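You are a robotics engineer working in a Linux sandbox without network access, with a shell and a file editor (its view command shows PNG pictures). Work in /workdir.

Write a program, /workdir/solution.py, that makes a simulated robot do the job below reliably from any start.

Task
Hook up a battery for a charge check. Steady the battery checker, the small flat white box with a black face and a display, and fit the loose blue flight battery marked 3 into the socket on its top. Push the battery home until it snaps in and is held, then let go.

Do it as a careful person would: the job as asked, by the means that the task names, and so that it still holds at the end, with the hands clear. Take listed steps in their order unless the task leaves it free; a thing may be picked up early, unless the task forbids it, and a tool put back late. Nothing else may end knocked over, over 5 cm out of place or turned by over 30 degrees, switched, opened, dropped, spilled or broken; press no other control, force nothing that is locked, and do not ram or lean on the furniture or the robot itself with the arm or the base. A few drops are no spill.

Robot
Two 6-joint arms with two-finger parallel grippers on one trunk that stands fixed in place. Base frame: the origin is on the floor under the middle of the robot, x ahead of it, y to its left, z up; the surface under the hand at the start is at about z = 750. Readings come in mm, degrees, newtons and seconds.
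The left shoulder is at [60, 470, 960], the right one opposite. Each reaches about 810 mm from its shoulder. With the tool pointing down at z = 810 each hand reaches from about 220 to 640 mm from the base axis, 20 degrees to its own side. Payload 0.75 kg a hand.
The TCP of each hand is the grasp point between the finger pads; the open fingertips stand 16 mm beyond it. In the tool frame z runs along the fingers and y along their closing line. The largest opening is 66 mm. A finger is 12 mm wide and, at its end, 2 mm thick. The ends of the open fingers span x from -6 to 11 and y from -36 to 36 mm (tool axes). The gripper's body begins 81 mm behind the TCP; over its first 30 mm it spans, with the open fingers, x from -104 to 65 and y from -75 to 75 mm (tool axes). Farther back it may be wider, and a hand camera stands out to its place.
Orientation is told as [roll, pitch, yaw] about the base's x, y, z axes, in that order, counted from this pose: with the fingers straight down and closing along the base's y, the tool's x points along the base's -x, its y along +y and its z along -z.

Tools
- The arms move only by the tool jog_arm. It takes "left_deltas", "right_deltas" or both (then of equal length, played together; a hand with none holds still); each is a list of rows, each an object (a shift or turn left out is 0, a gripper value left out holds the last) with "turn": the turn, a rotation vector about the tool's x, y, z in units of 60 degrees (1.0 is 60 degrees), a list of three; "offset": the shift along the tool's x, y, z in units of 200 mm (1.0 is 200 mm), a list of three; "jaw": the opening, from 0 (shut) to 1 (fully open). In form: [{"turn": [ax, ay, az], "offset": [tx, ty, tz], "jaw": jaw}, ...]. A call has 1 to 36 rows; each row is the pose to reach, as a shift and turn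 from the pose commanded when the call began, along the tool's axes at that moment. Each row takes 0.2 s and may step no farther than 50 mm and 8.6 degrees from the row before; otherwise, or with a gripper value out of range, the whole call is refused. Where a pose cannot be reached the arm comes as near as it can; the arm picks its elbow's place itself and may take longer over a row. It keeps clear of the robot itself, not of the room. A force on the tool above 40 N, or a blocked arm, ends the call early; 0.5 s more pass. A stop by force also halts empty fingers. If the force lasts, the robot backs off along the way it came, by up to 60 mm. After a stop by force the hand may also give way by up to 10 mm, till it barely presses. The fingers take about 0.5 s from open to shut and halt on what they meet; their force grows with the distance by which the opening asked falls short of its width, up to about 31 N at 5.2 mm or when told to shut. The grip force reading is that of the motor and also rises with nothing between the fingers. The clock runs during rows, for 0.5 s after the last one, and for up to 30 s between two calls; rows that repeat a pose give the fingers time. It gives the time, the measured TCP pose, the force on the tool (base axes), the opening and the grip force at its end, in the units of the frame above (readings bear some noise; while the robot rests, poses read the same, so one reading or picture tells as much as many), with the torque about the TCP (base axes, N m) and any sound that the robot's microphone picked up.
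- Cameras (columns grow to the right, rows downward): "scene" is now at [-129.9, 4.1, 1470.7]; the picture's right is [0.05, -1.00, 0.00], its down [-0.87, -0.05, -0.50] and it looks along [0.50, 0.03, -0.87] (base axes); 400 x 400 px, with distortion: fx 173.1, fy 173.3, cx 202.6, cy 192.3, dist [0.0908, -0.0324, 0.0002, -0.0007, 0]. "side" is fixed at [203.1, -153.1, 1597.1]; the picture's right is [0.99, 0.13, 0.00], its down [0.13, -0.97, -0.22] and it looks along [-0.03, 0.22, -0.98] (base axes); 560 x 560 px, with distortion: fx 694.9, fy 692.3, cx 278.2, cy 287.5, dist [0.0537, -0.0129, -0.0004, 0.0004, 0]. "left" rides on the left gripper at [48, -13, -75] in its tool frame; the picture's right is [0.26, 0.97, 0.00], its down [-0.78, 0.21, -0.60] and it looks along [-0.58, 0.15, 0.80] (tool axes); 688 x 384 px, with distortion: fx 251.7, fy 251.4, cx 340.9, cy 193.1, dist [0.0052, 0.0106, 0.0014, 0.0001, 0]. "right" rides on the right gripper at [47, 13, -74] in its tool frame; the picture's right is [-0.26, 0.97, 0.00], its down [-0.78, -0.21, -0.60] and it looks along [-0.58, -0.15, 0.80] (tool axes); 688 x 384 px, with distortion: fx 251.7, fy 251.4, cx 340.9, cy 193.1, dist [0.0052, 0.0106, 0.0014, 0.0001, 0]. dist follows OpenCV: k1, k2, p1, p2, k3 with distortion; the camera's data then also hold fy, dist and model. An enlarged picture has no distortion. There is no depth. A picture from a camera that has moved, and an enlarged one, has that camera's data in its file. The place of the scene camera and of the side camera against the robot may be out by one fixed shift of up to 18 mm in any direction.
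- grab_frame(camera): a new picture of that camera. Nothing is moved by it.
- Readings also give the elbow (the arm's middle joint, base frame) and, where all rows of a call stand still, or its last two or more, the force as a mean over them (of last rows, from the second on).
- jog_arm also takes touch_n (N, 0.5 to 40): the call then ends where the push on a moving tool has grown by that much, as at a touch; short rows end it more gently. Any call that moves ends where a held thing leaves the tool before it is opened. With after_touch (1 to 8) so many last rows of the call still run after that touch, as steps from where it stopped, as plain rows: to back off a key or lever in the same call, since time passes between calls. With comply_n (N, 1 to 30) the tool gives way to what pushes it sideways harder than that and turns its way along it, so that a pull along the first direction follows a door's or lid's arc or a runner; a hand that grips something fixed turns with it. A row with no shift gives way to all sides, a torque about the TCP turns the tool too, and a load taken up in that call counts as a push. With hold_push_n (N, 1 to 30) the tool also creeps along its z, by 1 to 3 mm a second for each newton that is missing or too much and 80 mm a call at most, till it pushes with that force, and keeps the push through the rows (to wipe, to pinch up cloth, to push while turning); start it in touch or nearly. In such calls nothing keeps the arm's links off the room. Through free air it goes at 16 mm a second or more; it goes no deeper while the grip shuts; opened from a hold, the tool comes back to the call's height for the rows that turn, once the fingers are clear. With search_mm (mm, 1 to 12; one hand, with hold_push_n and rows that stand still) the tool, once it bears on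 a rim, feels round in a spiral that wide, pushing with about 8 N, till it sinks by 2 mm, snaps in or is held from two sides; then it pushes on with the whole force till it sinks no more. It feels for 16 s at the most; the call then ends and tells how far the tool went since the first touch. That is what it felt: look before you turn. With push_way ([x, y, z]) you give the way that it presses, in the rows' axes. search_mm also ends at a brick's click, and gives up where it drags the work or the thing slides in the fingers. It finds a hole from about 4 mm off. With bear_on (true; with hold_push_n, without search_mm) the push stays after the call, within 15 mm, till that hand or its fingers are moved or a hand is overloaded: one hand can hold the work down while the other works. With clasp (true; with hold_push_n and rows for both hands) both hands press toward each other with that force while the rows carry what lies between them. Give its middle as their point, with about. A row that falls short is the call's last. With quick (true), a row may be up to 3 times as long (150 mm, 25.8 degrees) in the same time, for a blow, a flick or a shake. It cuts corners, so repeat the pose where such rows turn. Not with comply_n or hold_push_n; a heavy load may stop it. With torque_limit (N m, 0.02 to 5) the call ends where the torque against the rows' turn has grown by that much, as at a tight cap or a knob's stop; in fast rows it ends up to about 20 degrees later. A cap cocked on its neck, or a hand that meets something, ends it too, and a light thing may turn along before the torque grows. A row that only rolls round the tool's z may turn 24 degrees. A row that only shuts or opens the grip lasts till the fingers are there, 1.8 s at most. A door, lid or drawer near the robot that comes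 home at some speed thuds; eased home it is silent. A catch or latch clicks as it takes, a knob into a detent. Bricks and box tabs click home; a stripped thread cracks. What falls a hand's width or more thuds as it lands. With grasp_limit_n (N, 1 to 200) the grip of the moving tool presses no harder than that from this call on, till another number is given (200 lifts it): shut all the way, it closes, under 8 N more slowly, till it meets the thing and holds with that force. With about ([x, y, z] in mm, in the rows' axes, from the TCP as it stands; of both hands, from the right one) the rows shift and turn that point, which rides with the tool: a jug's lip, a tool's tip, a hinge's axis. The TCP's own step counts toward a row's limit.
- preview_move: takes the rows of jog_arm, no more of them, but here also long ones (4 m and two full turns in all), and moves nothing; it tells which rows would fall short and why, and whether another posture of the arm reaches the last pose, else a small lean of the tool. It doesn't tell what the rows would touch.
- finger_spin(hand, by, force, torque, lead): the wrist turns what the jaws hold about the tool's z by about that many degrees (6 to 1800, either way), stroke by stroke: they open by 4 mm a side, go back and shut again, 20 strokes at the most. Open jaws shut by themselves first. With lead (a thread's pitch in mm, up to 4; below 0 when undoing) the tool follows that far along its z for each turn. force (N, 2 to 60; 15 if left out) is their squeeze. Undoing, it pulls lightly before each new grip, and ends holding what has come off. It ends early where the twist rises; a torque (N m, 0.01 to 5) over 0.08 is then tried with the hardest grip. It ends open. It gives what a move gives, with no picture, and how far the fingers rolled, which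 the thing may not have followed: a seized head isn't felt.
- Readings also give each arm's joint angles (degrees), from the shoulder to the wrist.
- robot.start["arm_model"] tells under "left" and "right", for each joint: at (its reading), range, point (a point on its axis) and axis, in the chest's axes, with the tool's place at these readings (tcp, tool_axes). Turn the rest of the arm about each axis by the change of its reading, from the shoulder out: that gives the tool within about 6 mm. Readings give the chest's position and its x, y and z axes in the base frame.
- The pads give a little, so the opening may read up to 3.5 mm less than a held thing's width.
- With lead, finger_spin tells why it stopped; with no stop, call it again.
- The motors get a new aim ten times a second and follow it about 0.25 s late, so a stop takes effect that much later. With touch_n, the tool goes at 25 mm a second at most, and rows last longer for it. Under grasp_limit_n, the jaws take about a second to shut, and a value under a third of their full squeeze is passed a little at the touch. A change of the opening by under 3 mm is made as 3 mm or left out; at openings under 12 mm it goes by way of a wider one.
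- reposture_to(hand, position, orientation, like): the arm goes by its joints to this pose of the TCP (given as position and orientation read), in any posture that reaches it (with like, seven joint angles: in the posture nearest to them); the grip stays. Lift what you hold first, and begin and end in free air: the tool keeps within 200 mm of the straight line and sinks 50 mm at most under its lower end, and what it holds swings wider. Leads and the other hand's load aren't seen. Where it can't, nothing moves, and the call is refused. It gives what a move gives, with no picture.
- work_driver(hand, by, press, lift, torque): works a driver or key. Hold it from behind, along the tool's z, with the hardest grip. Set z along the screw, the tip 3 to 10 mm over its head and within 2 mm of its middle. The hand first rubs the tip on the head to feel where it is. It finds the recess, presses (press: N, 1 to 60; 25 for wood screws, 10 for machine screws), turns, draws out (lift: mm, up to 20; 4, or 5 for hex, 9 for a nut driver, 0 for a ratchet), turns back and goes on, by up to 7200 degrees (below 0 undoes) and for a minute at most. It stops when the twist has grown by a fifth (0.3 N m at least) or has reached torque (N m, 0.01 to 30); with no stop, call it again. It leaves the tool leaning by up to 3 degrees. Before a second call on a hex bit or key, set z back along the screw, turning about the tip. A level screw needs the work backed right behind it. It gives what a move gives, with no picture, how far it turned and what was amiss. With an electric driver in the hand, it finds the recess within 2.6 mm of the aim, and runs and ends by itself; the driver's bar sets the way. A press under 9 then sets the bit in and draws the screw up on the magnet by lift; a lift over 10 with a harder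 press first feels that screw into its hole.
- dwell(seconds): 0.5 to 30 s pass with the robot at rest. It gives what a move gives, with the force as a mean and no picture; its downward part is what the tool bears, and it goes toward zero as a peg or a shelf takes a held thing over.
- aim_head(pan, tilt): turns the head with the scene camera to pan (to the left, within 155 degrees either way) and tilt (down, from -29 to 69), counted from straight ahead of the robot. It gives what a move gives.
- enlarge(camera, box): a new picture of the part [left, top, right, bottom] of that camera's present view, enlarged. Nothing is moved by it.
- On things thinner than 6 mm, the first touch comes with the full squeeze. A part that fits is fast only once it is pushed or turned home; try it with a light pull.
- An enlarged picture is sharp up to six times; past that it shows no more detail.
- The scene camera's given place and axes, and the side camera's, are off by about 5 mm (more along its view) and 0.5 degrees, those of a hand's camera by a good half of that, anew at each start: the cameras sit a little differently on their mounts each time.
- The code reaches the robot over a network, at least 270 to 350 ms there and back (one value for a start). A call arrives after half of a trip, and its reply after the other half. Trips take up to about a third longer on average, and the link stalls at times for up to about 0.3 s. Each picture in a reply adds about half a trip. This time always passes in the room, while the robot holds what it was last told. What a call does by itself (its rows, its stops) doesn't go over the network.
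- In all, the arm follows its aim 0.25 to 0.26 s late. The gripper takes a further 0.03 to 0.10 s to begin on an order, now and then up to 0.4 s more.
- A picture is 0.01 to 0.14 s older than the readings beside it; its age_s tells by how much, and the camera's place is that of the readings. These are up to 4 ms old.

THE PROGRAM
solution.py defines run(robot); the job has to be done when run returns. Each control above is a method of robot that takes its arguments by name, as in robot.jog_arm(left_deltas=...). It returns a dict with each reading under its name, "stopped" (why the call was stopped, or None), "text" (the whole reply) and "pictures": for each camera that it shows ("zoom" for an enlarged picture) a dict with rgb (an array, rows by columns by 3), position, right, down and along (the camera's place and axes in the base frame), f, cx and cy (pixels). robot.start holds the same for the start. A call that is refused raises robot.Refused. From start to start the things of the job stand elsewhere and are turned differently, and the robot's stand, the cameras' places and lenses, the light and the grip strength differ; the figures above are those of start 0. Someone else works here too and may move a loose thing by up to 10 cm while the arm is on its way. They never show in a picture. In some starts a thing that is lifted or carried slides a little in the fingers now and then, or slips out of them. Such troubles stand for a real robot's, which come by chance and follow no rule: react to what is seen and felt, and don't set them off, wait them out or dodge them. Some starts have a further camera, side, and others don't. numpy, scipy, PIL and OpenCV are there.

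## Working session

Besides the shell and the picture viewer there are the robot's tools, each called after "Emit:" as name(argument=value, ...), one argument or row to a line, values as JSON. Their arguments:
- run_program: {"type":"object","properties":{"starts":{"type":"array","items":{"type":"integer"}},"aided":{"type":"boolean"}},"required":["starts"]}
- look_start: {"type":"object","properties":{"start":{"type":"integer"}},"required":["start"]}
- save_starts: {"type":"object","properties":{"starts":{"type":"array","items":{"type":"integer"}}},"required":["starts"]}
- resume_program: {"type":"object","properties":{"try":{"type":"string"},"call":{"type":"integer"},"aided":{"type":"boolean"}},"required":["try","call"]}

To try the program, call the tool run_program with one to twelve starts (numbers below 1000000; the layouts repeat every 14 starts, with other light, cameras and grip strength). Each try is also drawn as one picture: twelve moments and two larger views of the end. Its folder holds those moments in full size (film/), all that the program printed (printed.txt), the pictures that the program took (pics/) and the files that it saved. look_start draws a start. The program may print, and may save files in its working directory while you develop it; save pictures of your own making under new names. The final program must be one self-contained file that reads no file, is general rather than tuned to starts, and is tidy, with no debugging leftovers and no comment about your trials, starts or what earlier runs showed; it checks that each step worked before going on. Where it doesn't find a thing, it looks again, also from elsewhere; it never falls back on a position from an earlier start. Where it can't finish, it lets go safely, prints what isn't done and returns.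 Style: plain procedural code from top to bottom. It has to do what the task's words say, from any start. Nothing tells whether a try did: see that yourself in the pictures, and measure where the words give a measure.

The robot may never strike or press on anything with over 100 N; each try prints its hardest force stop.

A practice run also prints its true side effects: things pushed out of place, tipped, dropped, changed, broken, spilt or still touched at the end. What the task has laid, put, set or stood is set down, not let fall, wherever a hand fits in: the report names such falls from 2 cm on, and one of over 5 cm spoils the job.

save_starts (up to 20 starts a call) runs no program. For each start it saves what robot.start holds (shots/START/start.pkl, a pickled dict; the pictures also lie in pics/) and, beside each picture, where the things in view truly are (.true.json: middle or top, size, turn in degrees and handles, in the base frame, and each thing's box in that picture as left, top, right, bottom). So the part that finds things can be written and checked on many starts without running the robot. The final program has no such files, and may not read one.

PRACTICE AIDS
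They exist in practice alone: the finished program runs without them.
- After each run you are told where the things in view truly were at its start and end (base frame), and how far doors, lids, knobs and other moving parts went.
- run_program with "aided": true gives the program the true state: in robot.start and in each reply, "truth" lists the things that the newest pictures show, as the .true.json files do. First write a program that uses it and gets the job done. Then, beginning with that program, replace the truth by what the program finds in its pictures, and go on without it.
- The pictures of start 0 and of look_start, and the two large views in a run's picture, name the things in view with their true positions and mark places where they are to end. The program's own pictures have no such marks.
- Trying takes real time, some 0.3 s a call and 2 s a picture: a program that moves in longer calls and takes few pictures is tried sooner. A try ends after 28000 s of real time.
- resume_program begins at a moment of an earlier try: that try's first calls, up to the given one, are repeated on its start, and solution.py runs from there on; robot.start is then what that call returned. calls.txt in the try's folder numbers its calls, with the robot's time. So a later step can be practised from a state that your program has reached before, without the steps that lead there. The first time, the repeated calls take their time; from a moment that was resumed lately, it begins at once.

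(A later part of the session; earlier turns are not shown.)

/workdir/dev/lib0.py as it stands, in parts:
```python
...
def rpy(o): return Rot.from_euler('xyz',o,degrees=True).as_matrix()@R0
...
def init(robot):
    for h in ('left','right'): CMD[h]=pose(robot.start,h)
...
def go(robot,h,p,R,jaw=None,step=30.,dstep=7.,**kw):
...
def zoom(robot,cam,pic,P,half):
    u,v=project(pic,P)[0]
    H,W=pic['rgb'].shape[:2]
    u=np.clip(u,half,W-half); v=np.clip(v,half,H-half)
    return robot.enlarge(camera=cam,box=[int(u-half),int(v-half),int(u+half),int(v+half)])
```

Emit:
run_program(
  starts=[0],
  aided=true,
)

```text
start 0: the program ran to its end; ended at 28 s after 24 calls; force stops 0; side effects: none; picture: runs/002_start0/film.png
truly, at the start (base frame, mm): battery checker middle [250.0, -112.0, 764.0], turned 119.0 degrees; white remote elevator stick middle [515.0, 230.0, 803.0], turned to 0.0 degrees (shut 0.0, open 22.0); white remote right steering trim button middle [496.0, 229.0, 786.0], slid to -0.0 (shut 0.0, open 1.0); white remote left steering trim button middle [495.0, 243.0, 786.0], slid to -0.0 (shut 0.0, open 1.0); white remote flight mode switch middle [490.0, 275.0, 787.0], slid to 4.0 (shut 0.0, open 8.0); white remote nose-up trim button middle [503.0, 253.0, 786.0], slid to -0.0 (shut 0.0, open 1.0); white remote aileron gimbal middle [515.0, 230.0, 786.0], turned to 0.0 degrees (shut -22.0, open 22.0); white remote power button middle [508.0, 276.0, 786.0], slid to -0.0 (shut 0.0, open 1.0); white remote throttle stick middle [502.0, 319.0, 802.0], turned to -0.0 degrees (shut 0.0, open 32.0); number 3 flight battery middle [300.0, 100.0, 754.0], turned -90.0 degrees; remote control middle [488.0, 274.0, 768.0], turned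 -85.0 degrees; white remote rudder gimbal middle [508.0, 319.0, 786.0], turned to 0.0 degrees (shut -22.0, open 22.0); bench scale tare button middle [474.0, -155.0, 769.0], slid to -0.0 (shut 0.0, open 2.0); bench scale middle [560.0, -100.0, 759.0], turned -90.0 degrees; starboard sport plane propeller middle [717.0, 178.0, 796.0], turned to -0.0 degrees (shut 0.0, open 360.0); balsa sheet middle [540.0, -330.0, 753.0], turned -96.0 degrees
truly, at the end (base frame, mm): battery checker middle [285.0, -176.0, 764.0], turned 118.0 degrees; number 3 flight battery middle [300.0, 100.0, 754.0], turned -90.0 degrees; white remote left steering trim button middle [495.0, 243.0, 786.0], slid to -0.0 (shut 0.0, open 1.0); white remote right steering trim button middle [496.0, 229.0, 786.0], slid to -0.0 (shut 0.0, open 1.0); remote control middle [488.0, 274.0, 768.0], turned -85.0 degrees; bench scale middle [560.0, -100.0, 759.0], turned -90.0 degrees; balsa sheet middle [540.0, -330.0, 753.0], turned -96.0 degrees
truly, parts that move: white remote elevator stick turns from 0 (shut) to 22 (open) degrees: 0 at the start, 0 to 0 on the way, 0 at the end; white remote right steering trim button slides from 0 (shut) to 1 (open) mm: -0 at the start, -0 to -0 on the way, -0 at the end; white remote left steering trim button slides from 0 (shut) to 1 (open) mm: -0 at the start, -0 to -0 on the way, -0 at the end; white remote flight mode switch slides from 0 (shut) to 8 (open) mm: 4 at the start, 4 to 4 on the way, 4 at the end; white remote nose-up trim button slides from 0 (shut) to 1 (open) mm: -0 at the start, -0 to -0 on the way, -0 at the end; white remote aileron gimbal turns from -22 (shut) to 22 (open) degrees: 0 at the start, 0 to 0 on the way, 0 at the end; white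 remote power button slides from 0 (shut) to 1 (open) mm: -0 at the start, -0 to -0 on the way, -0 at the end; white remote throttle stick turns from 0 (shut) to 32 (open) degrees: -0 at the start, -0 to -0 on the way, -0 at the end
ft_elbow: [98.2, 435.0, 1262.1]
right_position: [223.7, -93.9, 818.9]
right_orientation: [0.0, -0.6, 28.7]
right_force: [-1.9, -1.7, 2.3]
right_moment: [-0.01, 0.07, -0.07]
right_width: 65.9
right_grip_force: 0.0
right_joint angles: [66.6, 24.1, 0.0, 105.4, -0.4, 50.1, 38.2]
right_elbow: [129.9, -307.0, 1208.9]
right joints allow a turn about the tool's z of: [80.0, -20.0]
chest position: [-0.0, 0.0, 960.0]
chest axes: [[1.0, 0.0, 0.0], [0.0, 1.0, 0.0], [0.0, 0.0, 1.0]]
head pan, tilt: [3.0, 60.2]
right cmd [222. -95. 815.] err [2.  0.9 3.7] rot [  0.5  -0.4 -62.7] F [-0.8, -2.3, 2.4] None t 25.0
time: 25.0
left_position: [300.6, 248.3, 946.8]
left_orientation: [-0.1, 0.3, -90.2]
left_force: [5.8, -5.5, -2.9]
left_moment: [-0.22, -0.15, 0.0]
left_width: 65.9
left_grip_force: 0.0
left_joint angles: [42.8, -1.6, 0.0, 114.2, -0.2, 67.7, -47.4]
left_elbow: [96.9, 434.9, 1262.2]
right_position: [224.0, -94.1, 818.7]
right_orientation: [-0.4, -0.5, 56.3]
right_force: [-0.8, -2.3, 2.4]
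right_moment: [-0.03, 0.12, -0.11]
right_width: 65.9
right_grip_force: 0.1
right_joint angles: [66.6, 24.2, 0.0, 105.4, -0.6, 50.1, 10.6]
right_elbow: [129.9, -307.0, 1208.9]
right hand out of reach, approached as far as the arm can: row 5 (row 5: the arm would meet the robot's body; short by 0.0 mm and 7.0 degrees)
right joints allow a turn about the tool's z of: [110.0, 0.0]
chest position: [-0.0, 0.0, 960.0]
chest axes: [[1.0, 0.0, 0.0], [0.0, 1.0, 0.0], [0.0, 0.0, 1.0]]
head pan, tilt: [3.0, 60.2]
right cmd [222. -95. 815.] err [1.9 0.9 3.5] rot [   0.7   -0.3 -103.6] F [-1.2, -3.7, 2.9] None t 26.9
time: 26.9
left_position: [300.5, 248.4, 946.9]
left_orientation: [-0.1, 0.3, -90.2]
left_force: [5.5, -5.3, -2.5]
left_moment: [-0.2, -0.13, -0.01]
left_width: 65.9
left_grip_force: 0.0
left_joint angles: [42.8, -1.7, 0.0, 114.2, -0.2, 67.8, -47.4]
left_elbow: [97.0, 435.9, 1262.1]
right_position: [223.9, -94.1, 818.5]
right_orientation: [-0.4, -0.5, 56.4]
right_force: [-1.2, -3.7, 2.9]
right_moment: [0.01, 0.1, -0.1]
right_width: 65.9
right_grip_force: 0.1
right_joint angles: [66.6, 24.2, 0.0, 105.4, -0.6, 50.1, 10.6]
right_elbow: [129.9, -307.0, 1208.9]
right hand out of reach, approached as far as the arm can: row 1 (row 1: the arm would meet the robot's body; short by 0.0 mm and 7.0 degrees)
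right joints allow a turn about the tool's z of: [110.0, 0.0]
chest position: [-0.0, 0.0, 960.0]
chest axes: [[1.0, 0.0, 0.0], [0.0, 1.0, 0.0], [0.0, 0.0, 1.0]]
head pan, tilt: [3.0, 60.2]
```

```bash
cd /workdir/runs/002_start0; ls . pics; cat calls.txt; grep -E "cmd|allow|reach|zoom|rgb" printed.txt | cut -c1-700; head -c 1500 printed.txt
```

```text
.:
calls.txt
film
film.png
pics
printed.txt
solution.py

pics:
000_left.json
000_left.png
000_right.json
000_right.png
000_scene.json
000_scene.png
000_side.json
000_side.png
001_zoom.json
001_zoom.png
002_zoom.json
002_zoom.png
004_left.json
004_left.png
005_zoom.json
005_zoom.png
008_left.json
008_left.png
009_zoom.json
009_zoom.png
011_left.json
011_left.png
012_zoom.json
012_zoom.png
017_right.json
017_right.png
018_zoom.json
018_zoom.png
020_right.json
020_right.png
021_zoom.json
021_zoom.png
024_right.json
024_right.png
025_zoom.json
025_zoom.png
027_right.json
027_right.png
028_zoom.json
028_zoom.png
1 0.2 s enlarge
2 0.6 s enlarge
3 3.4 s jog_arm
4 3.7 s grab_frame
5 4.2 s enlarge
6 7.9 s jog_arm
7 8.2 s grab_frame
8 8.7 s enlarge
9 12.2 s jog_arm
10 12.5 s grab_frame
11 12.9 s enlarge
12 16.5 s jog_arm
13 19.4 s jog_arm
14 19.7 s grab_frame
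15 20.2 s enlarge
16 22.3 s jog_arm
17 22.6 s grab_frame
18 23.1 s enlarge
19 25.0 s jog_arm
20 25.3 s grab_frame
21 25.8 s enlarge
22 26.9 s jog_arm
23 27.2 s grab_frame
24 27.7 s enlarge
{'position': array([ 203.1, -153.1, 1597.1]), 'right': array([0.9911, 0.1331, 0.    ]), 'down': array([ 0.1298, -0.9664, -0.2219]), 'along': array([-0.0295,  0.2199, -0.9751]), 'f': 3541.3, 'cx': 57.2, 'cy': -370.4, 'age_s': 0.076, 'rgb': (560, 560, 3)}
left cmd [305. 100. 805.] err [1.7 0.2 5.6] rot [-0.1 -0.3  0.2] F [-2.8, 6.8, 5.4] None t 3.4
left joints allow a turn about the tool's z of: [230.0, -110.0]
left cmd [300. 100. 785.] err [ 3.5 -1.1  5.5] rot [-0.2 -0.7  0.5] F [-0.1, 1.5, 4.7] None t 7.9
left joints allow a turn about the tool's z of: [140.0, -200.0]
left cmd [300. 100. 785.] err [ 2.8 -0.6  3.2] rot [-0.2 -0.6  0.5] F [0.1, 2.2, 2.7] None t 12.2
left joints allow a turn about the tool's z of: [60.0, -280.0]
left cmd [300 250 950] err [ 1.6 -2.9 -3.6] rot [ 0.2 -0.  -0.6] F [10.1, -10.9, -1.6] None t 16.5
right cmd [222. -95. 815.] err [2.1 2.8 6.7] rot [ 0.6 -0.5 -0.2] F [1.6, 3.3, 5.9] None t 19.4
right joints allow a turn about the tool's z of: [50.0, -50.0]
right cmd [222. -95. 815.] err [1.7 1.1 3.9] rot [ 0.3 -0.5 -0.3] F [-1.9, -1.7, 2.3] None t 22.3
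right joints allow a turn about the tool's z of: [80.0, -20.0]
right cmd [222. -95. 815.] err [2.  0.9 3.7] rot [  0.5  -0.4 -62.7] F [-0.8, -2.3, 2.4] None t 25.0
right hand out of reach, approached as far as the arm can: row 5 (row 5: the arm would meet the robot's body; short by 0.0 mm and 7.0 degrees)
right joints allow a turn about the tool's z of: [110.0, 0.0]
right cmd [222. -95. 815.] err [1.9 0.9 3.5] rot [   0.7   -0.3 -103.6] F [-1.2, -3.7, 2.9] None t 26.9
right hand out of reach, approached as far as the arm can: row 1 (row 1: the arm would meet the robot's body; short by 0.0 mm and 7.0 degrees)
right joints allow a turn about the tool's z of: [110.0, 0.0]
[{'name': 'battery checker', 'centre': [250.0, -112.0, 764.0], 'size': [95.0, 70.0, 29.0], 'yaw': 119.0, 'tilt': 0, 'foot_top_z': [750.0, 779.0]}, {'name': 'white remote elevator stick', 'centre': [515.0, 230.0, 803.0], 'handles': [[515.0, 230.0, 805.0]], 'moves': 'turns', 'axis': [0.08, -1.0, 0.0], 'pivot': [515.0, 230.0, 780.0], 'now': 0.0, 'shut_open': [0.0, 22.0]}, {'name': 'white remote right steering trim button', 'centre': [496.0, 229.0, 786.0], 'handles': [[496.0, 229.0, 787.0]], 'moves': 'slides', 'axis': [0.0, 0.0, -1.0], 'now': -0.0, 'shut_open': [0.0, 1.0]}, {'name': 'white remote left steering trim button', 'centre': [495.0, 243.0, 786.0], 'handles': [[495.0, 243.0, 787.0]], 'moves': 'slides', 'axis': [0.0, 0.0, -1.0], 'now': -0.0, 'shut_open': [0.0, 1.0]}, {'name': 'white remote flight mode switch', 'centre': [490.0, 275.0, 787.0], 'handles': [[490.0, 275.0, 787.0]], 'moves': 'slides', 'axis': [0.08, -1.0, 0.0], 'now': 4.0, 'shut_open': [0.0, 8.0]}, {'name': 'white remote nose-up trim button', 'centre': [503.0, 253.0, 786.0], 'handles': [[503.0, 253.0, 787.0]], 'moves': 'slides', 'axis': [0.0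, 0.0, -1.0], 'now': -0.0, 'shut_open': [0.0, 1.0]}, {'name': 'white remote aileron gimbal', 'centre': [515.0, 230.0, 786.0], 'moves': 'turns', 'axis': [-1.0, -0.08, 0.0], 'pivot': [515.0, 230.0, 780.0], 'now': 0.0, 'shut_open': [-22.0, 22.0]}, {'name': 'white remote power button', 'centre': [508.0, 276.0, 786.0], 'handles': [[508.0, 276.0, 787.0]], 'moves': 'slides', 'axis'
```

View /workdir/runs/002_start0/film.png

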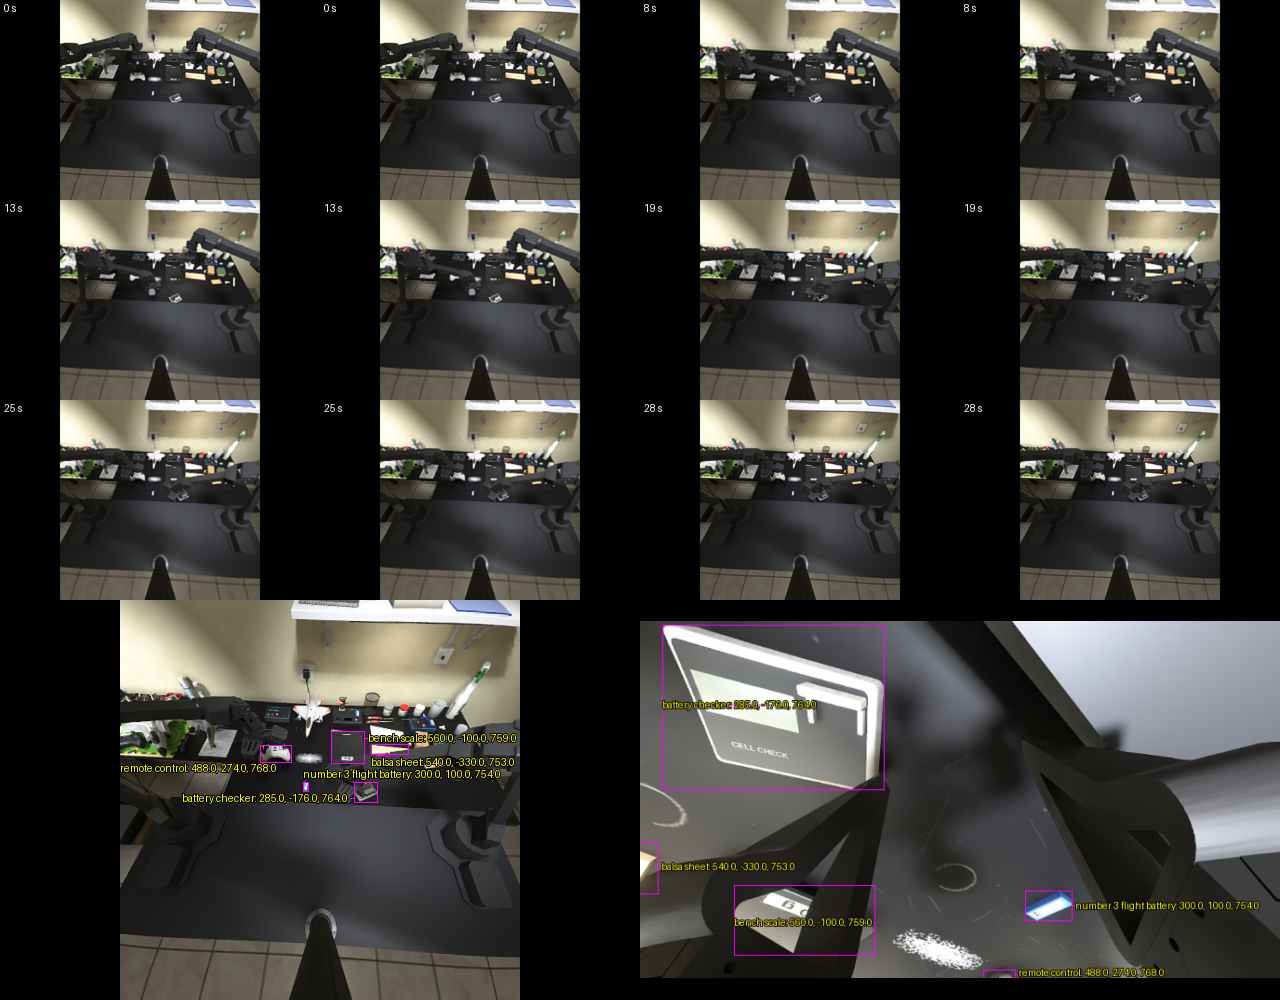

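```bash
cd /workdir; cat > dev/mont.py <<'EOF'
import sys
from PIL import Image,ImageDraw
def mont(files,out,cols=2,w=688,labels=None):
    ims=[Image.open(f).convert('RGB') for f in files]
    ims=[im.resize((w,int(im.height*w/im.width)),Image.LANCZOS) for im in ims]
    rows=[ims[i:i+cols] for i in range(0,len(ims),cols)]
    H=sum(max(i.height for i in r) for r in rows)
    M=Image.new('RGB',(w*cols,H)); y=0;k=0
    for r in rows:
        for j,im in enumerate(r):
            ImageDraw.Draw(im).text((4,4),labels[k] if labels else files[k][-34:],fill='yellow'); k+=1
            M.paste(im,(j*w,y))
        y+=max(i.height for i in r)
    M.save(out)
if __name__=='__main__':
    mont(sys.argv[4:],sys.argv[1],int(sys.argv[2]),int(sys.argv[3]))
EOF
P=runs/002_start0/pics; python3 dev/mont.py dev/a.png 3 520 $P/001_zoom.png $P/002_zoom.png $P/005_zoom.png $P/009_zoom.png $P/012_zoom.png $P/004_left.png $P/008_left.png $P/011_left.png $P/024_right.png; cat $P/005_zoom.json; python3 -c "
from PIL import Image; print(Image.open('$P/005_zoom.png').size)"
```

```text
{"position": [258.5, 86.9, 883.8], "right": [-0.2588, 0.9659, -0.004], "down": [0.7713, 0.2092, 0.6013], "along": [0.5816, 0.1525, -0.7991], "f": 687.0, "cx": 332.7, "cy": 420.6, "age_s": 0.082}(688, 382)
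```

View /workdir/dev/a.png

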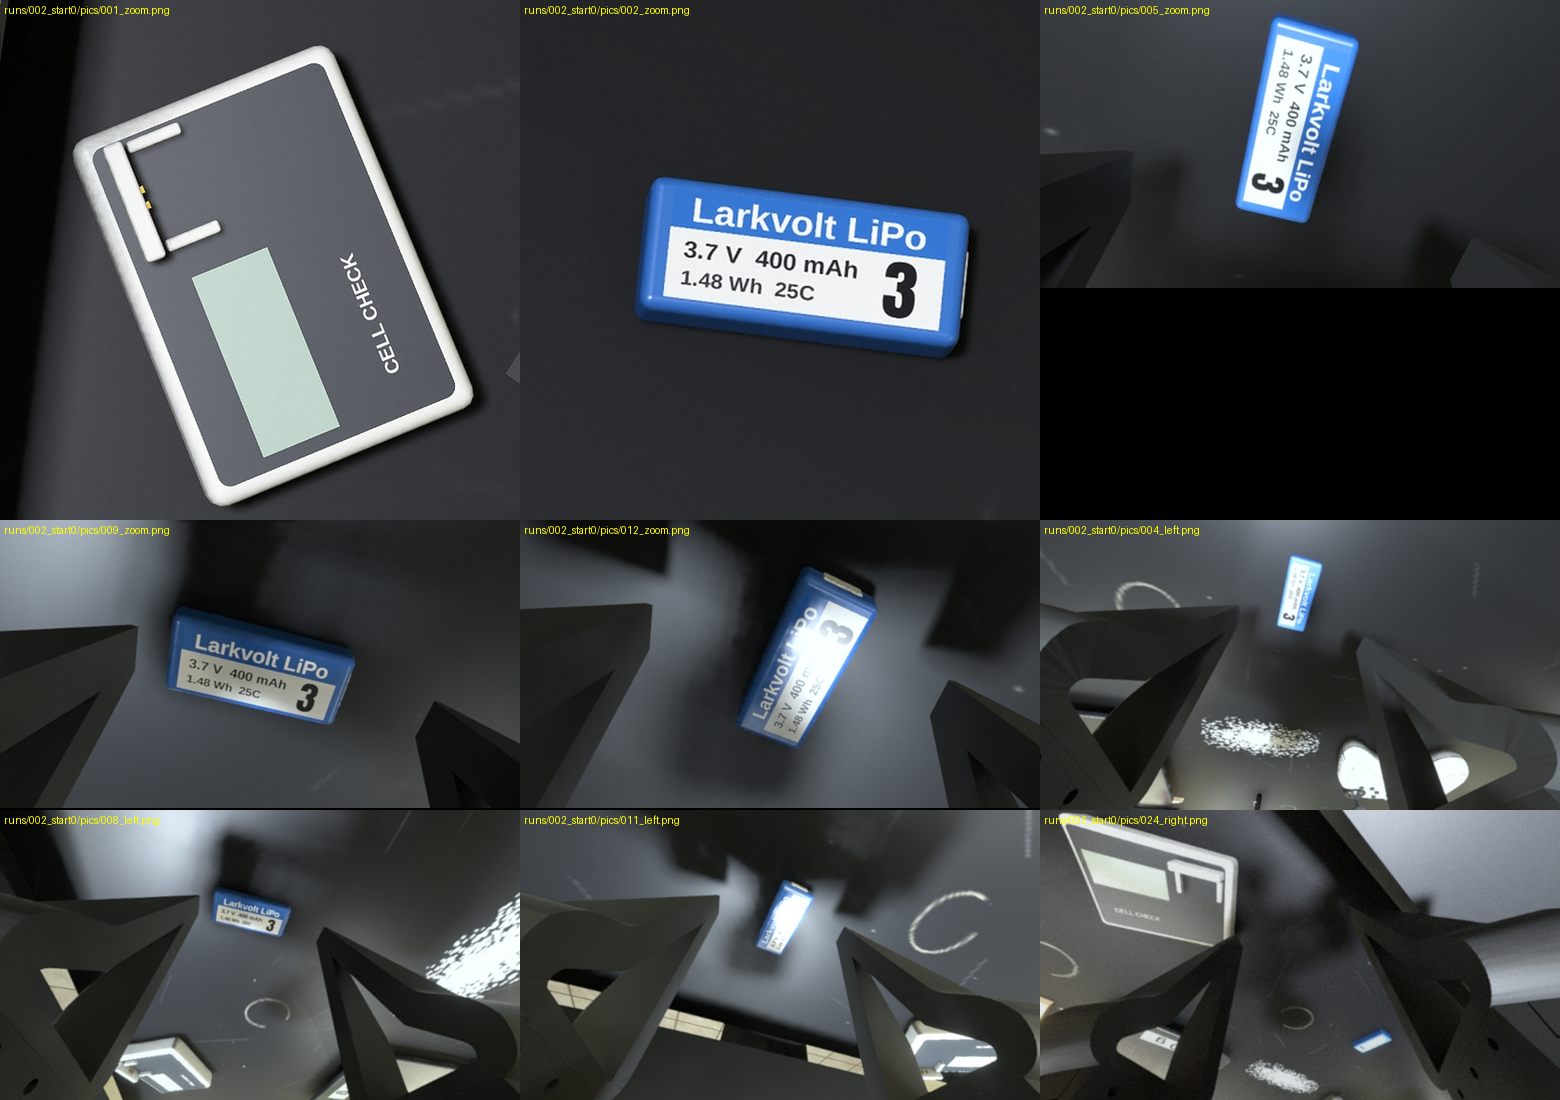

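```bash
cd /workdir; cat dev/lib0.py > solution.py; cat >> solution.py <<'EOF'
def truth(r,name):
    for t in r.get('truth',[]):
        if name in t['name']: return t
def run(robot):
    init(robot)
    s=robot.start
    t=truth(s,'checker'); C=np.array(t['centre'])
    go(robot,'left',[300,300,950],rpy([0,0,0]))
    go(robot,'right',C+[0,0,120],rpy([0,0,0]))
    r=robot.grab_frame(camera='right'); t=truth(r,'checker') or t; print(t)
    C=np.array(t['centre']); a=np.radians(t['yaw']); ex=np.array([np.cos(a),np.sin(a),0]); ey=np.array([-np.sin(a),np.cos(a),0])
    S=C+27*ex+20*ey; S[2]=773
    for yaw,dz in ((t['yaw']+90,45),(t['yaw']+90,25),(t['yaw']+45,30),(t['yaw'],30),(t['yaw']+135,30)):
        yaw=(yaw+180)%360-180
        r=go(robot,'right',S+[0,0,dz],rpy([0,0,yaw])); print(r['text'].split('right_elbow')[1][:300])
        r=robot.grab_frame(camera='right'); p=r['pictures']['right']; print(truth(r,'checker'))
        zoom(robot,'right',p,S,70)
    yaw=t['yaw']+90
    go(robot,'right',S+[0,0,50],rpy([0,0,yaw]))
    r=go(robot,'right',S+[0,0,25]-ey*15,rpy([0,-30,yaw]))
    r=robot.grab_frame(camera='right'); p=r['pictures']['right']; print(truth(r,'checker'))
    zoom(robot,'right',p,S,70)
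    go(robot,'right',S+[0,0,80],rpy([0,0,yaw]))
    go(robot,'right',[300,-300,950],rpy([0,0,0]))
    r=robot.grab_frame(camera='side'); t=truth(r,'checker');print(t)
    zoom(robot,'side',r['pictures']['side'],t['centre'],50)
    r=robot.grab_frame(camera='scene')
    zoom(robot,'scene',r['pictures']['scene'],t['centre'],33)
EOF
```

```text
(no output)
```

Emit:
run_program(
  starts=[5],
  aided=true,
)

```text
start 5: the program ran to its end; ended at 37 s after 28 calls; force stops 0; side effects: none; picture: runs/003_start5/film.png
truly, at the start (base frame, mm): battery checker middle [277.0, -29.0, 764.0], turned -74.0 degrees; bench scale tare button middle [474.0, -205.0, 769.0], slid to -0.0 (shut 0.0, open 2.0); white remote flight mode switch middle [490.0, 226.0, 787.0], slid to 4.0 (shut 0.0, open 8.0); white remote throttle stick middle [502.0, 269.0, 802.0], turned to -0.0 degrees (shut 0.0, open 32.0); white remote elevator stick middle [515.0, 180.0, 803.0], turned to 0.0 degrees (shut 0.0, open 22.0); bench scale middle [560.0, -150.0, 759.0], turned -90.0 degrees; white remote power button middle [508.0, 226.0, 786.0], slid to -0.0 (shut 0.0, open 1.0); white remote aileron gimbal middle [515.0, 180.0, 786.0], turned to 0.0 degrees (shut -22.0, open 22.0); white remote rudder gimbal middle [508.0, 270.0, 786.0], turned to 0.0 degrees (shut -22.0, open 22.0); remote control middle [488.0, 224.0, 768.0], turned -85.0 degrees; number 3 flight battery middle [300.0, 50.0, 754.0], turned -90.0 degrees; balsa sheet middle [540.0, -380.0, 753.0], turned -96.0 degrees; balsa offcut middle [689.0, -94.0, 753.0], turned -98.0 degrees; port sport plane propeller middle [711.0, 0.0, 796.0], turned to -0.0 degrees (shut 0.0, open 360.0); thrust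 stand knob middle [759.0, -97.0, 784.0], turned to 0.0 degrees (shut 0.0, open 180.0); thrust stand switch middle [759.0, -205.0, 780.0], slid to 0.0 (shut 0.0, open 10.0)
truly, at the end (base frame, mm): battery checker middle [279.0, -30.0, 764.0], turned -73.0 degrees; white remote throttle stick middle [502.0, 269.0, 802.0], turned to -0.0 degrees (shut 0.0, open 32.0); white remote flight mode switch middle [490.0, 226.0, 787.0], slid to 4.0 (shut 0.0, open 8.0); white remote rudder gimbal middle [508.0, 270.0, 786.0], turned to 0.0 degrees (shut -22.0, open 22.0); bench scale tare button middle [474.0, -205.0, 769.0], slid to -0.0 (shut 0.0, open 2.0); remote control middle [488.0, 224.0, 768.0], turned -85.0 degrees; white remote power button middle [508.0, 226.0, 786.0], slid to -0.0 (shut 0.0, open 1.0); white remote elevator stick middle [515.0, 180.0, 803.0], turned to 0.0 degrees (shut 0.0, open 22.0); white remote aileron gimbal middle [515.0, 180.0, 786.0], turned to 0.0 degrees (shut -22.0, open 22.0); number 3 flight battery middle [300.0, 50.0, 754.0], turned -90.0 degrees; balsa sheet middle [540.0, -380.0, 753.0], turned -96.0 degrees; bench scale middle [560.0, -150.0, 759.0], turned -90.0 degrees; plywood doubler middle [475.0, -580.0, 751.0], turned -79.0 degrees; instruction leaflet middle [558.0, 544.0, 750.0], its own corners [[458.0, 614.0, 750.0], [458.0, 474.0, 750.0], [658.0, 475.0, 750.0], [658.0, 615.0, 750.0]], 100% lying open; balsa offcut middle [615.0, -495.0, 753.0], turned -15.0 degrees; spare wing panel middle [695.0, -380.0, 754.0], turned -90.0 degrees
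truly, parts that move: bench scale tare button slides from 0 (shut) to 2 (open) mm: -0 at the start, -0 to -0 on the way, -0 at the end; white remote flight mode switch slides from 0 (shut) to 8 (open) mm: 4 at the start, 4 to 4 on the way, 4 at the end; white remote throttle stick turns from 0 (shut) to 32 (open) degrees: -0 at the start, -0 to -0 on the way, -0 at the end; white remote elevator stick turns from 0 (shut) to 22 (open) degrees: 0 at the start, 0 to 0 on the way, 0 at the end; white remote power button slides from 0 (shut) to 1 (open) mm: -0 at the start, -0 to -0 on the way, -0 at the end; white remote aileron gimbal turns from -22 (shut) to 22 (open) degrees: 0 at the start, 0 to 0 on the way, 0 at the end; white remote rudder gimbal turns from -22 (shut) to 22 (open) degrees: 0 at the start, 0 to 0 on the way, 0 at the end; port sport plane propeller turns from 0 (shut) to 360 (open) degrees: -0 at the start, -0 to -0 on the way, -0 at the end
. ] F [1.8, 3.7, 5.7] None t 9.1
: [175.9, -270.0, 1160.9]
right joints allow a turn about the tool's z of: [130.0, -220.0]
chest position: [-0.1, 0.0, 960.1]
chest axes: [[1.0, 0.0, 0.0], [0.0, 1.0, 0.0], [0.0, 0.0, 1.0]]
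head pan, tilt: [-13.0, 48.9]
{'name': 'battery checker', 'centre': [277.0, -29.0, 764.0], 'size': [95.0, 70.0, 29.0], 'yaw': -74.0, 'tilt': 0, 'foot_top_z': [750.0, 779.0]}
right cmd [303.7 -49.4 803. ] err [1.  1.4 0.4] rot [ 0.3 -0.4  0.7] F [4.2, 7.5, -1.0] None t 12.8
: [176.1, -269.9, 1160.1]
right joints allow a turn about the tool's z of: [80.0, -260.0]
chest position: [-0.1, 0.0, 960.1]
chest axes: [[1.0, 0.0, 0.0], [0.0, 1.0, 0.0], [0.0, 0.0, 1.0]]
head pan, tilt: [-13.0, 48.9]
{'name': 'battery checker', 'centre': [277.0, -29.0, 764.0], 'size': [95.0, 70.0, 29.0], 'yaw': -74.0, 'tilt': 0, 'foot_top_z': [750.0, 779.0]}
right cmd [303.7 -49.4 803. ] err [ 0.7 -0.7 -0.5] rot [-0.2 -0.3  0.2] F [-0.2, 0.4, 1.1] None t 16.6
: [176.1, -269.9, 1160.1]
right joints allow a turn about the tool's z of: [40.0, -310.0]
chest position: [-0.1, 0.0, 960.1]
chest axes: [[1.0, 0.0, 0.0], [0.0, 1.0, 0.0], [0.0, 0.0, 1.0]]
head pan, tilt: [-13.0, 48.9]
{'name': 'battery checker', 'centre': [277.0, -29.0, 764.0], 'size': [95.0, 70.0, 29.0], 'yaw': -74.0, 'tilt': 0, 'foot_top_z': [750.0, 779.0]}
right cmd [303.7 -49.4 803. ] err [ 1.1 -0.5 -0.3] rot [-0.2 -0.5 -0.3] F [-1.4, -3.2, -0.1] None t 22.9
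: [176.1, -269.9, 1160.1]
right joints allow a turn about the tool's z of: [170.0, -170.0]
chest position: [-0.1, 0.0, 960.1]
chest axes: [[1.0, 0.0, 0.0], [0.0, 1.0, 0.0], [0.0, 0.0, 1.0]]
head pan, tilt: [-13.0, 48.9]
{'name': 'battery checker', 'centre': [277.0, -29.0, 764.0], 'size': [95.0, 70.0, 29.0], 'yaw': -74.0, 'tilt': 0, 'foot_top_z': [750.0, 779.0]}
right cmd [303.7 -49.4 823. ] err [ -1.6  -5.4 -15.7] rot [-1.8  0.5  0.4] F [-1.1, -1.5, -7.8] None t 26.6
right cmd [289.2 -53.6 798. ] err [ 3.5  0.6 -3.1] rot [-0.4 -0.3 -0.5] F [3.5, 13.0, 0.0] None t 28.6
{'name': 'battery checker', 'centre': [283.0, -28.0, 764.0], 'size': [95.0, 70.0, 29.0], 'yaw': -73.0, 'tilt': 0, 'foot_top_z': [750.0, 779.0]}
right cmd [303.7 -49.4 853. ] err [-0.4 -0.2  3.5] rot [ 0.  -0.7  0.3] F [-10.3, -17.0, -0.1] None t 31.8
right cmd [ 300 -300  950] err [-0.5  2.5 -2.4] rot [0.1 0.  0. ] F [10.6, 10.9, -1.1] None t 34.7
{'name': 'battery checker', 'centre': [279.0, -30.0, 764.0], 'size': [95.0, 70.0, 29.0], 'yaw': -73.0, 'tilt': 0, 'foot_top_z': [750.0, 779.0]}
```

```bash
cd /workdir; P=runs/003_start5/pics; ls $P | grep png | tr '\n' ' '; grep -E "cmd" runs/003_start5/printed.txt; python3 dev/mont.py dev/a.png 2 760 $(ls $P/*zoom.png)
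```

```text
000_left.png 000_right.png 000_scene.png 000_side.png 003_right.png 006_right.png 007_zoom.png 009_right.png 010_zoom.png 013_right.png 014_zoom.png 016_right.png 017_zoom.png 020_right.png 021_zoom.png 025_right.png 026_zoom.png 030_side.png 031_zoom.png 032_scene.png 033_zoom.png left cmd [300 300 950] err [-0.8 -1.7 -2.4] rot [ 0.4  0.4 -0.2] F [10.7, -9.0, 2.0] None t 2.0
right cmd [277. -29. 884.] err [ 0.4 -2.2  3. ] rot [-0.5 -0.3 -0.1] F [-6.1, -17.7, 0.4] None t 4.5
right cmd [303.7 -49.4 818. ] err [1.  1.4 6.9] rot [ 0.5 -0.7  0.1] F [1.7, 4.7, 5.9] None t 6.8
right cmd [303.7 -49.4 798. ] err [2.1 2.7 6.6] rot [ 0.5 -0.7  0. ] F [1.8, 3.7, 5.7] None t 9.1
right cmd [303.7 -49.4 803. ] err [1.  1.4 0.4] rot [ 0.3 -0.4  0.7] F [4.2, 7.5, -1.0] None t 12.8
right cmd [303.7 -49.4 803. ] err [ 0.7 -0.7 -0.5] rot [-0.2 -0.3  0.2] F [-0.2, 0.4, 1.1] None t 16.6
right cmd [303.7 -49.4 803. ] err [ 1.1 -0.5 -0.3] rot [-0.2 -0.5 -0.3] F [-1.4, -3.2, -0.1] None t 22.9
right cmd [303.7 -49.4 823. ] err [ -1.6  -5.4 -15.7] rot [-1.8  0.5  0.4] F [-1.1, -1.5, -7.8] None t 26.6
right cmd [289.2 -53.6 798. ] err [ 3.5  0.6 -3.1] rot [-0.4 -0.3 -0.5] F [3.5, 13.0, 0.0] None t 28.6
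right cmd [303.7 -49.4 853. ] err [-0.4 -0.2  3.5] rot [ 0.  -0.7  0.3] F [-10.3, -17.0, -0.1] None t 31.8
right cmd [ 300 -300  950] err [-0.5  2.5 -2.4] rot [0.1 0.  0. ] F [10.6, 10.9, -1.1] None t 34.7
```

View /workdir/dev/a.png

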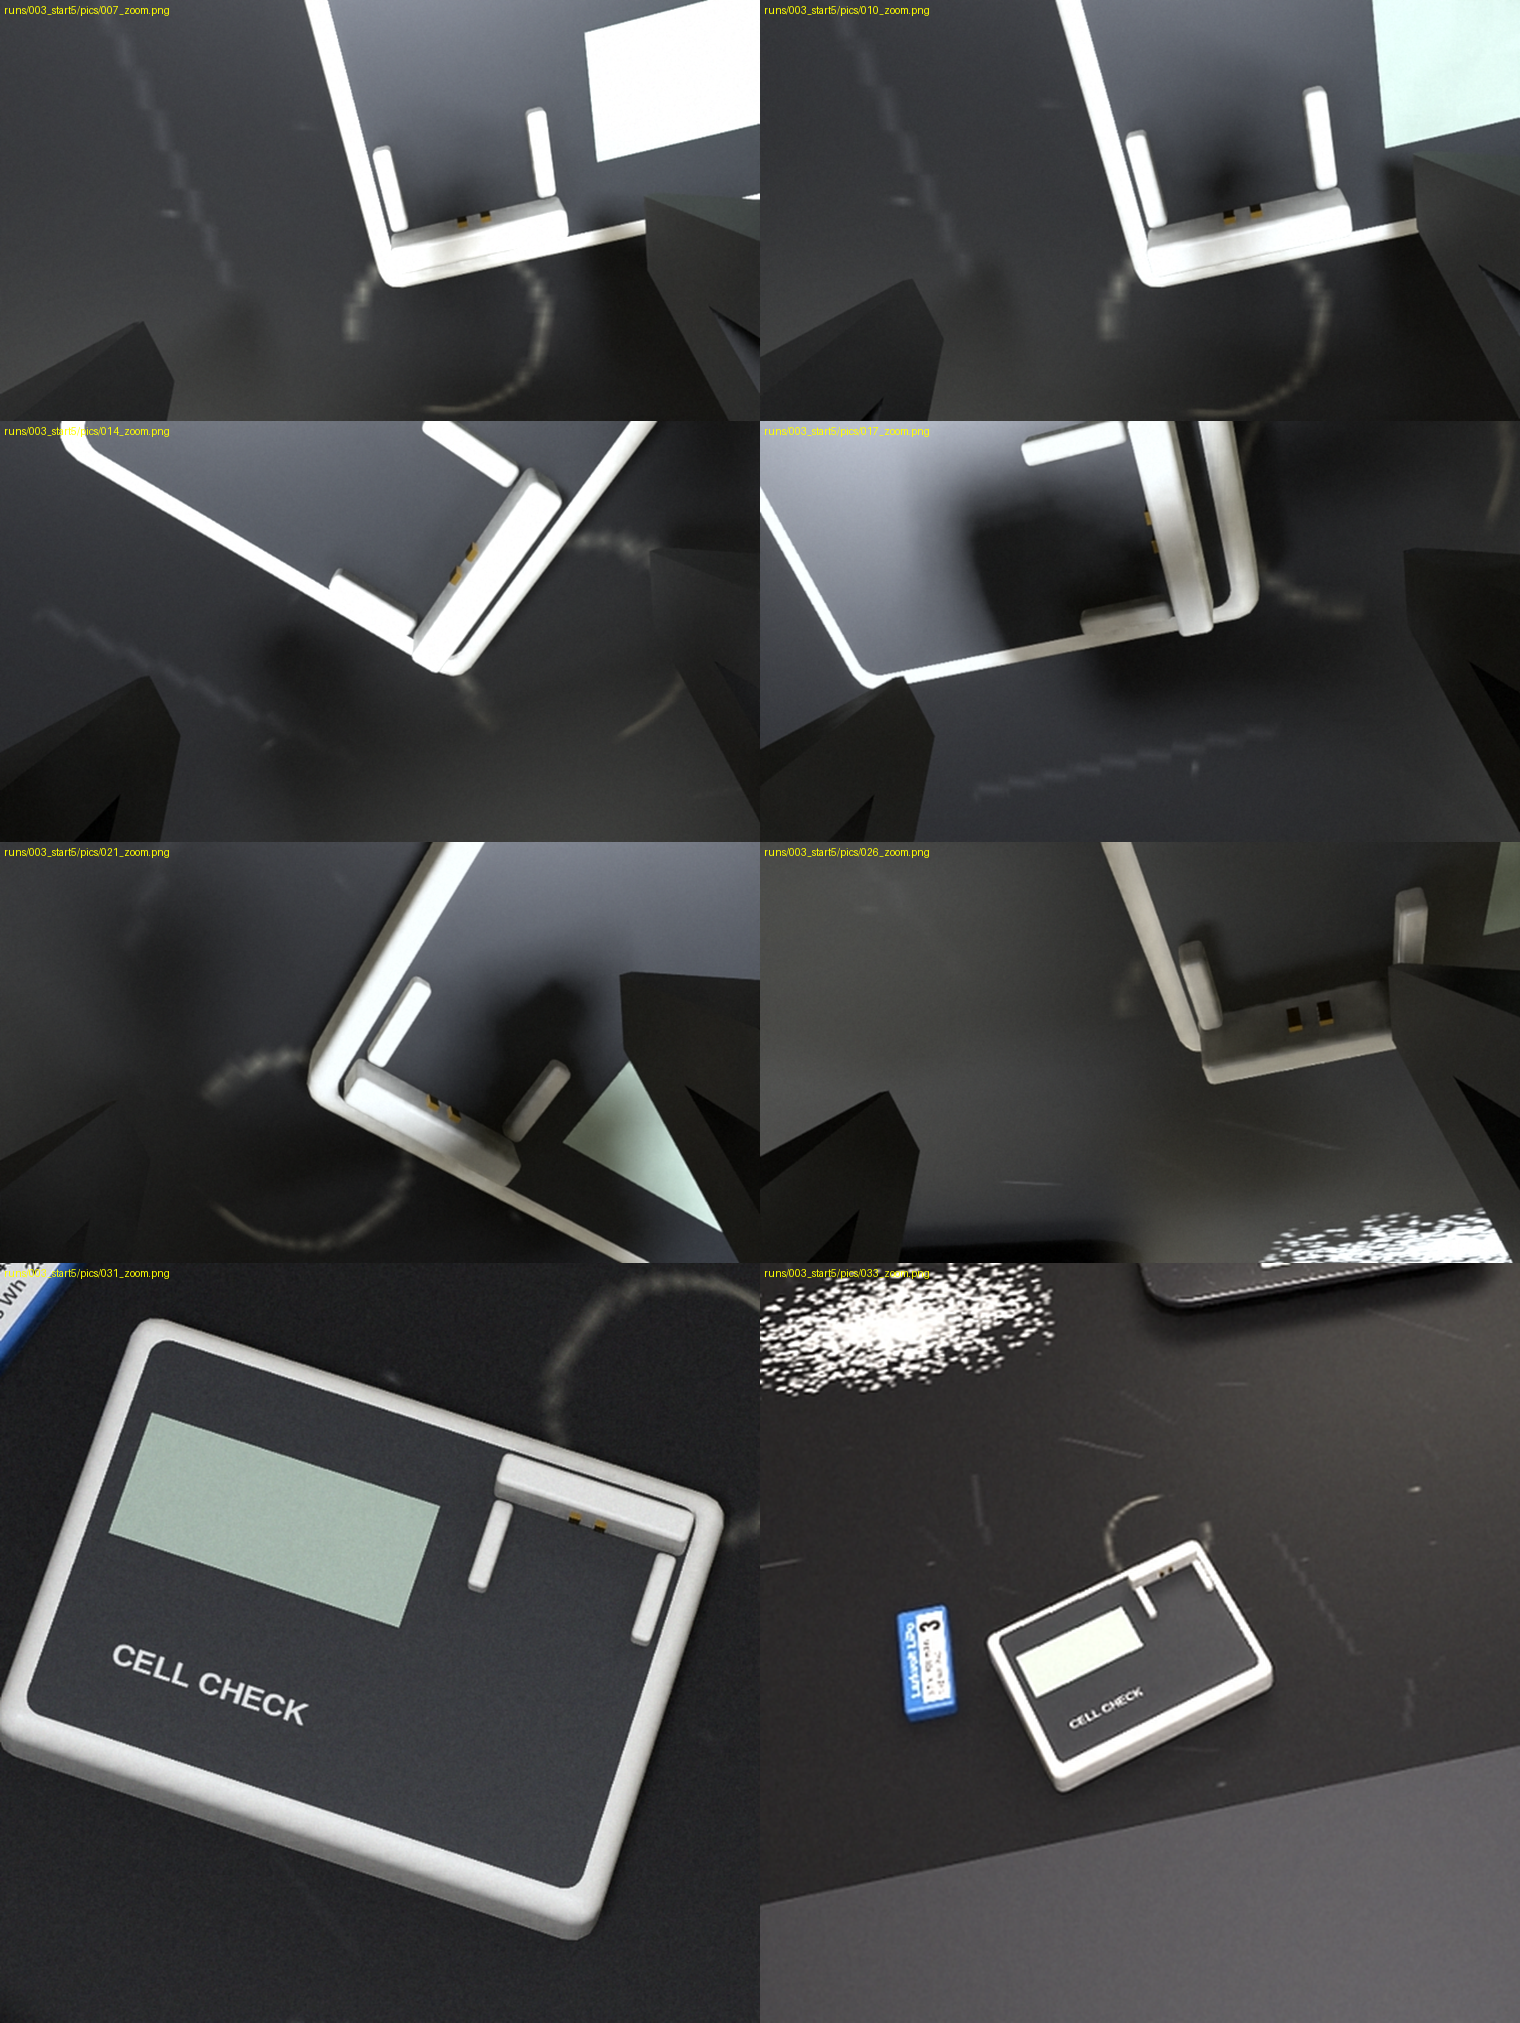

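```bash
cd /workdir; cat > dev/log.py <<'EOF'
class Log:
    def __init__(s,robot):
        s.r=robot; s.start=robot.start; s.L=[('start',{},s.strip(robot.start),None)]; s.Refused=robot.Refused
    def strip(s,r):
        d={k:v for k,v in r.items() if k!='pictures'}
        d['pictures']={c:{a:b for a,b in p.items() if a!='rgb'} for c,p in r.get('pictures',{}).items()}
        return d
    def __getattr__(s,n):
        f=getattr(s.r,n)
        def g(**kw):
            r=f(**kw); s.L.append((n,kw,s.strip(r),None)); return r
        return g
    def mark(s,x):
        n,kw,r,_=s.L[-1]; s.L[-1]=(n,kw,r,x)
    def save(s): pickle.dump(s.L,open('log.pkl','wb'))
EOF
cat dev/lib0.py dev/log.py > solution.py; cat >> solution.py <<'EOF'
def run(robot):
    robot=Log(robot)
    init(robot)
    def g(h,p,R,**kw):
        r=go(robot,h,p,R,**kw); robot.mark((h,np.array(p,float),R)); return r
    g('left',[300,300,950],rpy([0,0,0]))
    P=np.array([290,-40,850.]); R=rpy([0,0,0])
    g('right',P,R)
    for k in range(3):
        r=robot.dwell(seconds=2); print('dwell',r['right_position'],r['right_force'])
    for ax in range(3):
        for d in (2,4,6,9,12,16,20,18,16,12,8,4,0):
            g('right',P+np.eye(3)[ax]*d,R)
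    for ax in range(3):
        for d in (1,2,4,6,5,4,2,0):
            g('right',P,Rot.from_rotvec(np.eye(3)[ax]*d,degrees=True).as_matrix()@R)
    rng=np.random.default_rng(0)
    for k in range(20):
        g('right',P+rng.uniform(-30,30,3)+[10,0,30],rpy(rng.uniform(-15,15,3)))
    r=robot.preview_move(right_deltas=[{'offset':[0,0,0.5]}]); print(r)
    r=robot.preview_move(right_deltas=[{'offset':[1.0,0,0.2]}]); print(r)
    r=robot.preview_move(right_deltas=[{'offset':[0,1.5,0]}]); print(r)
    robot.save()
EOF
```

```text
(no output)
```

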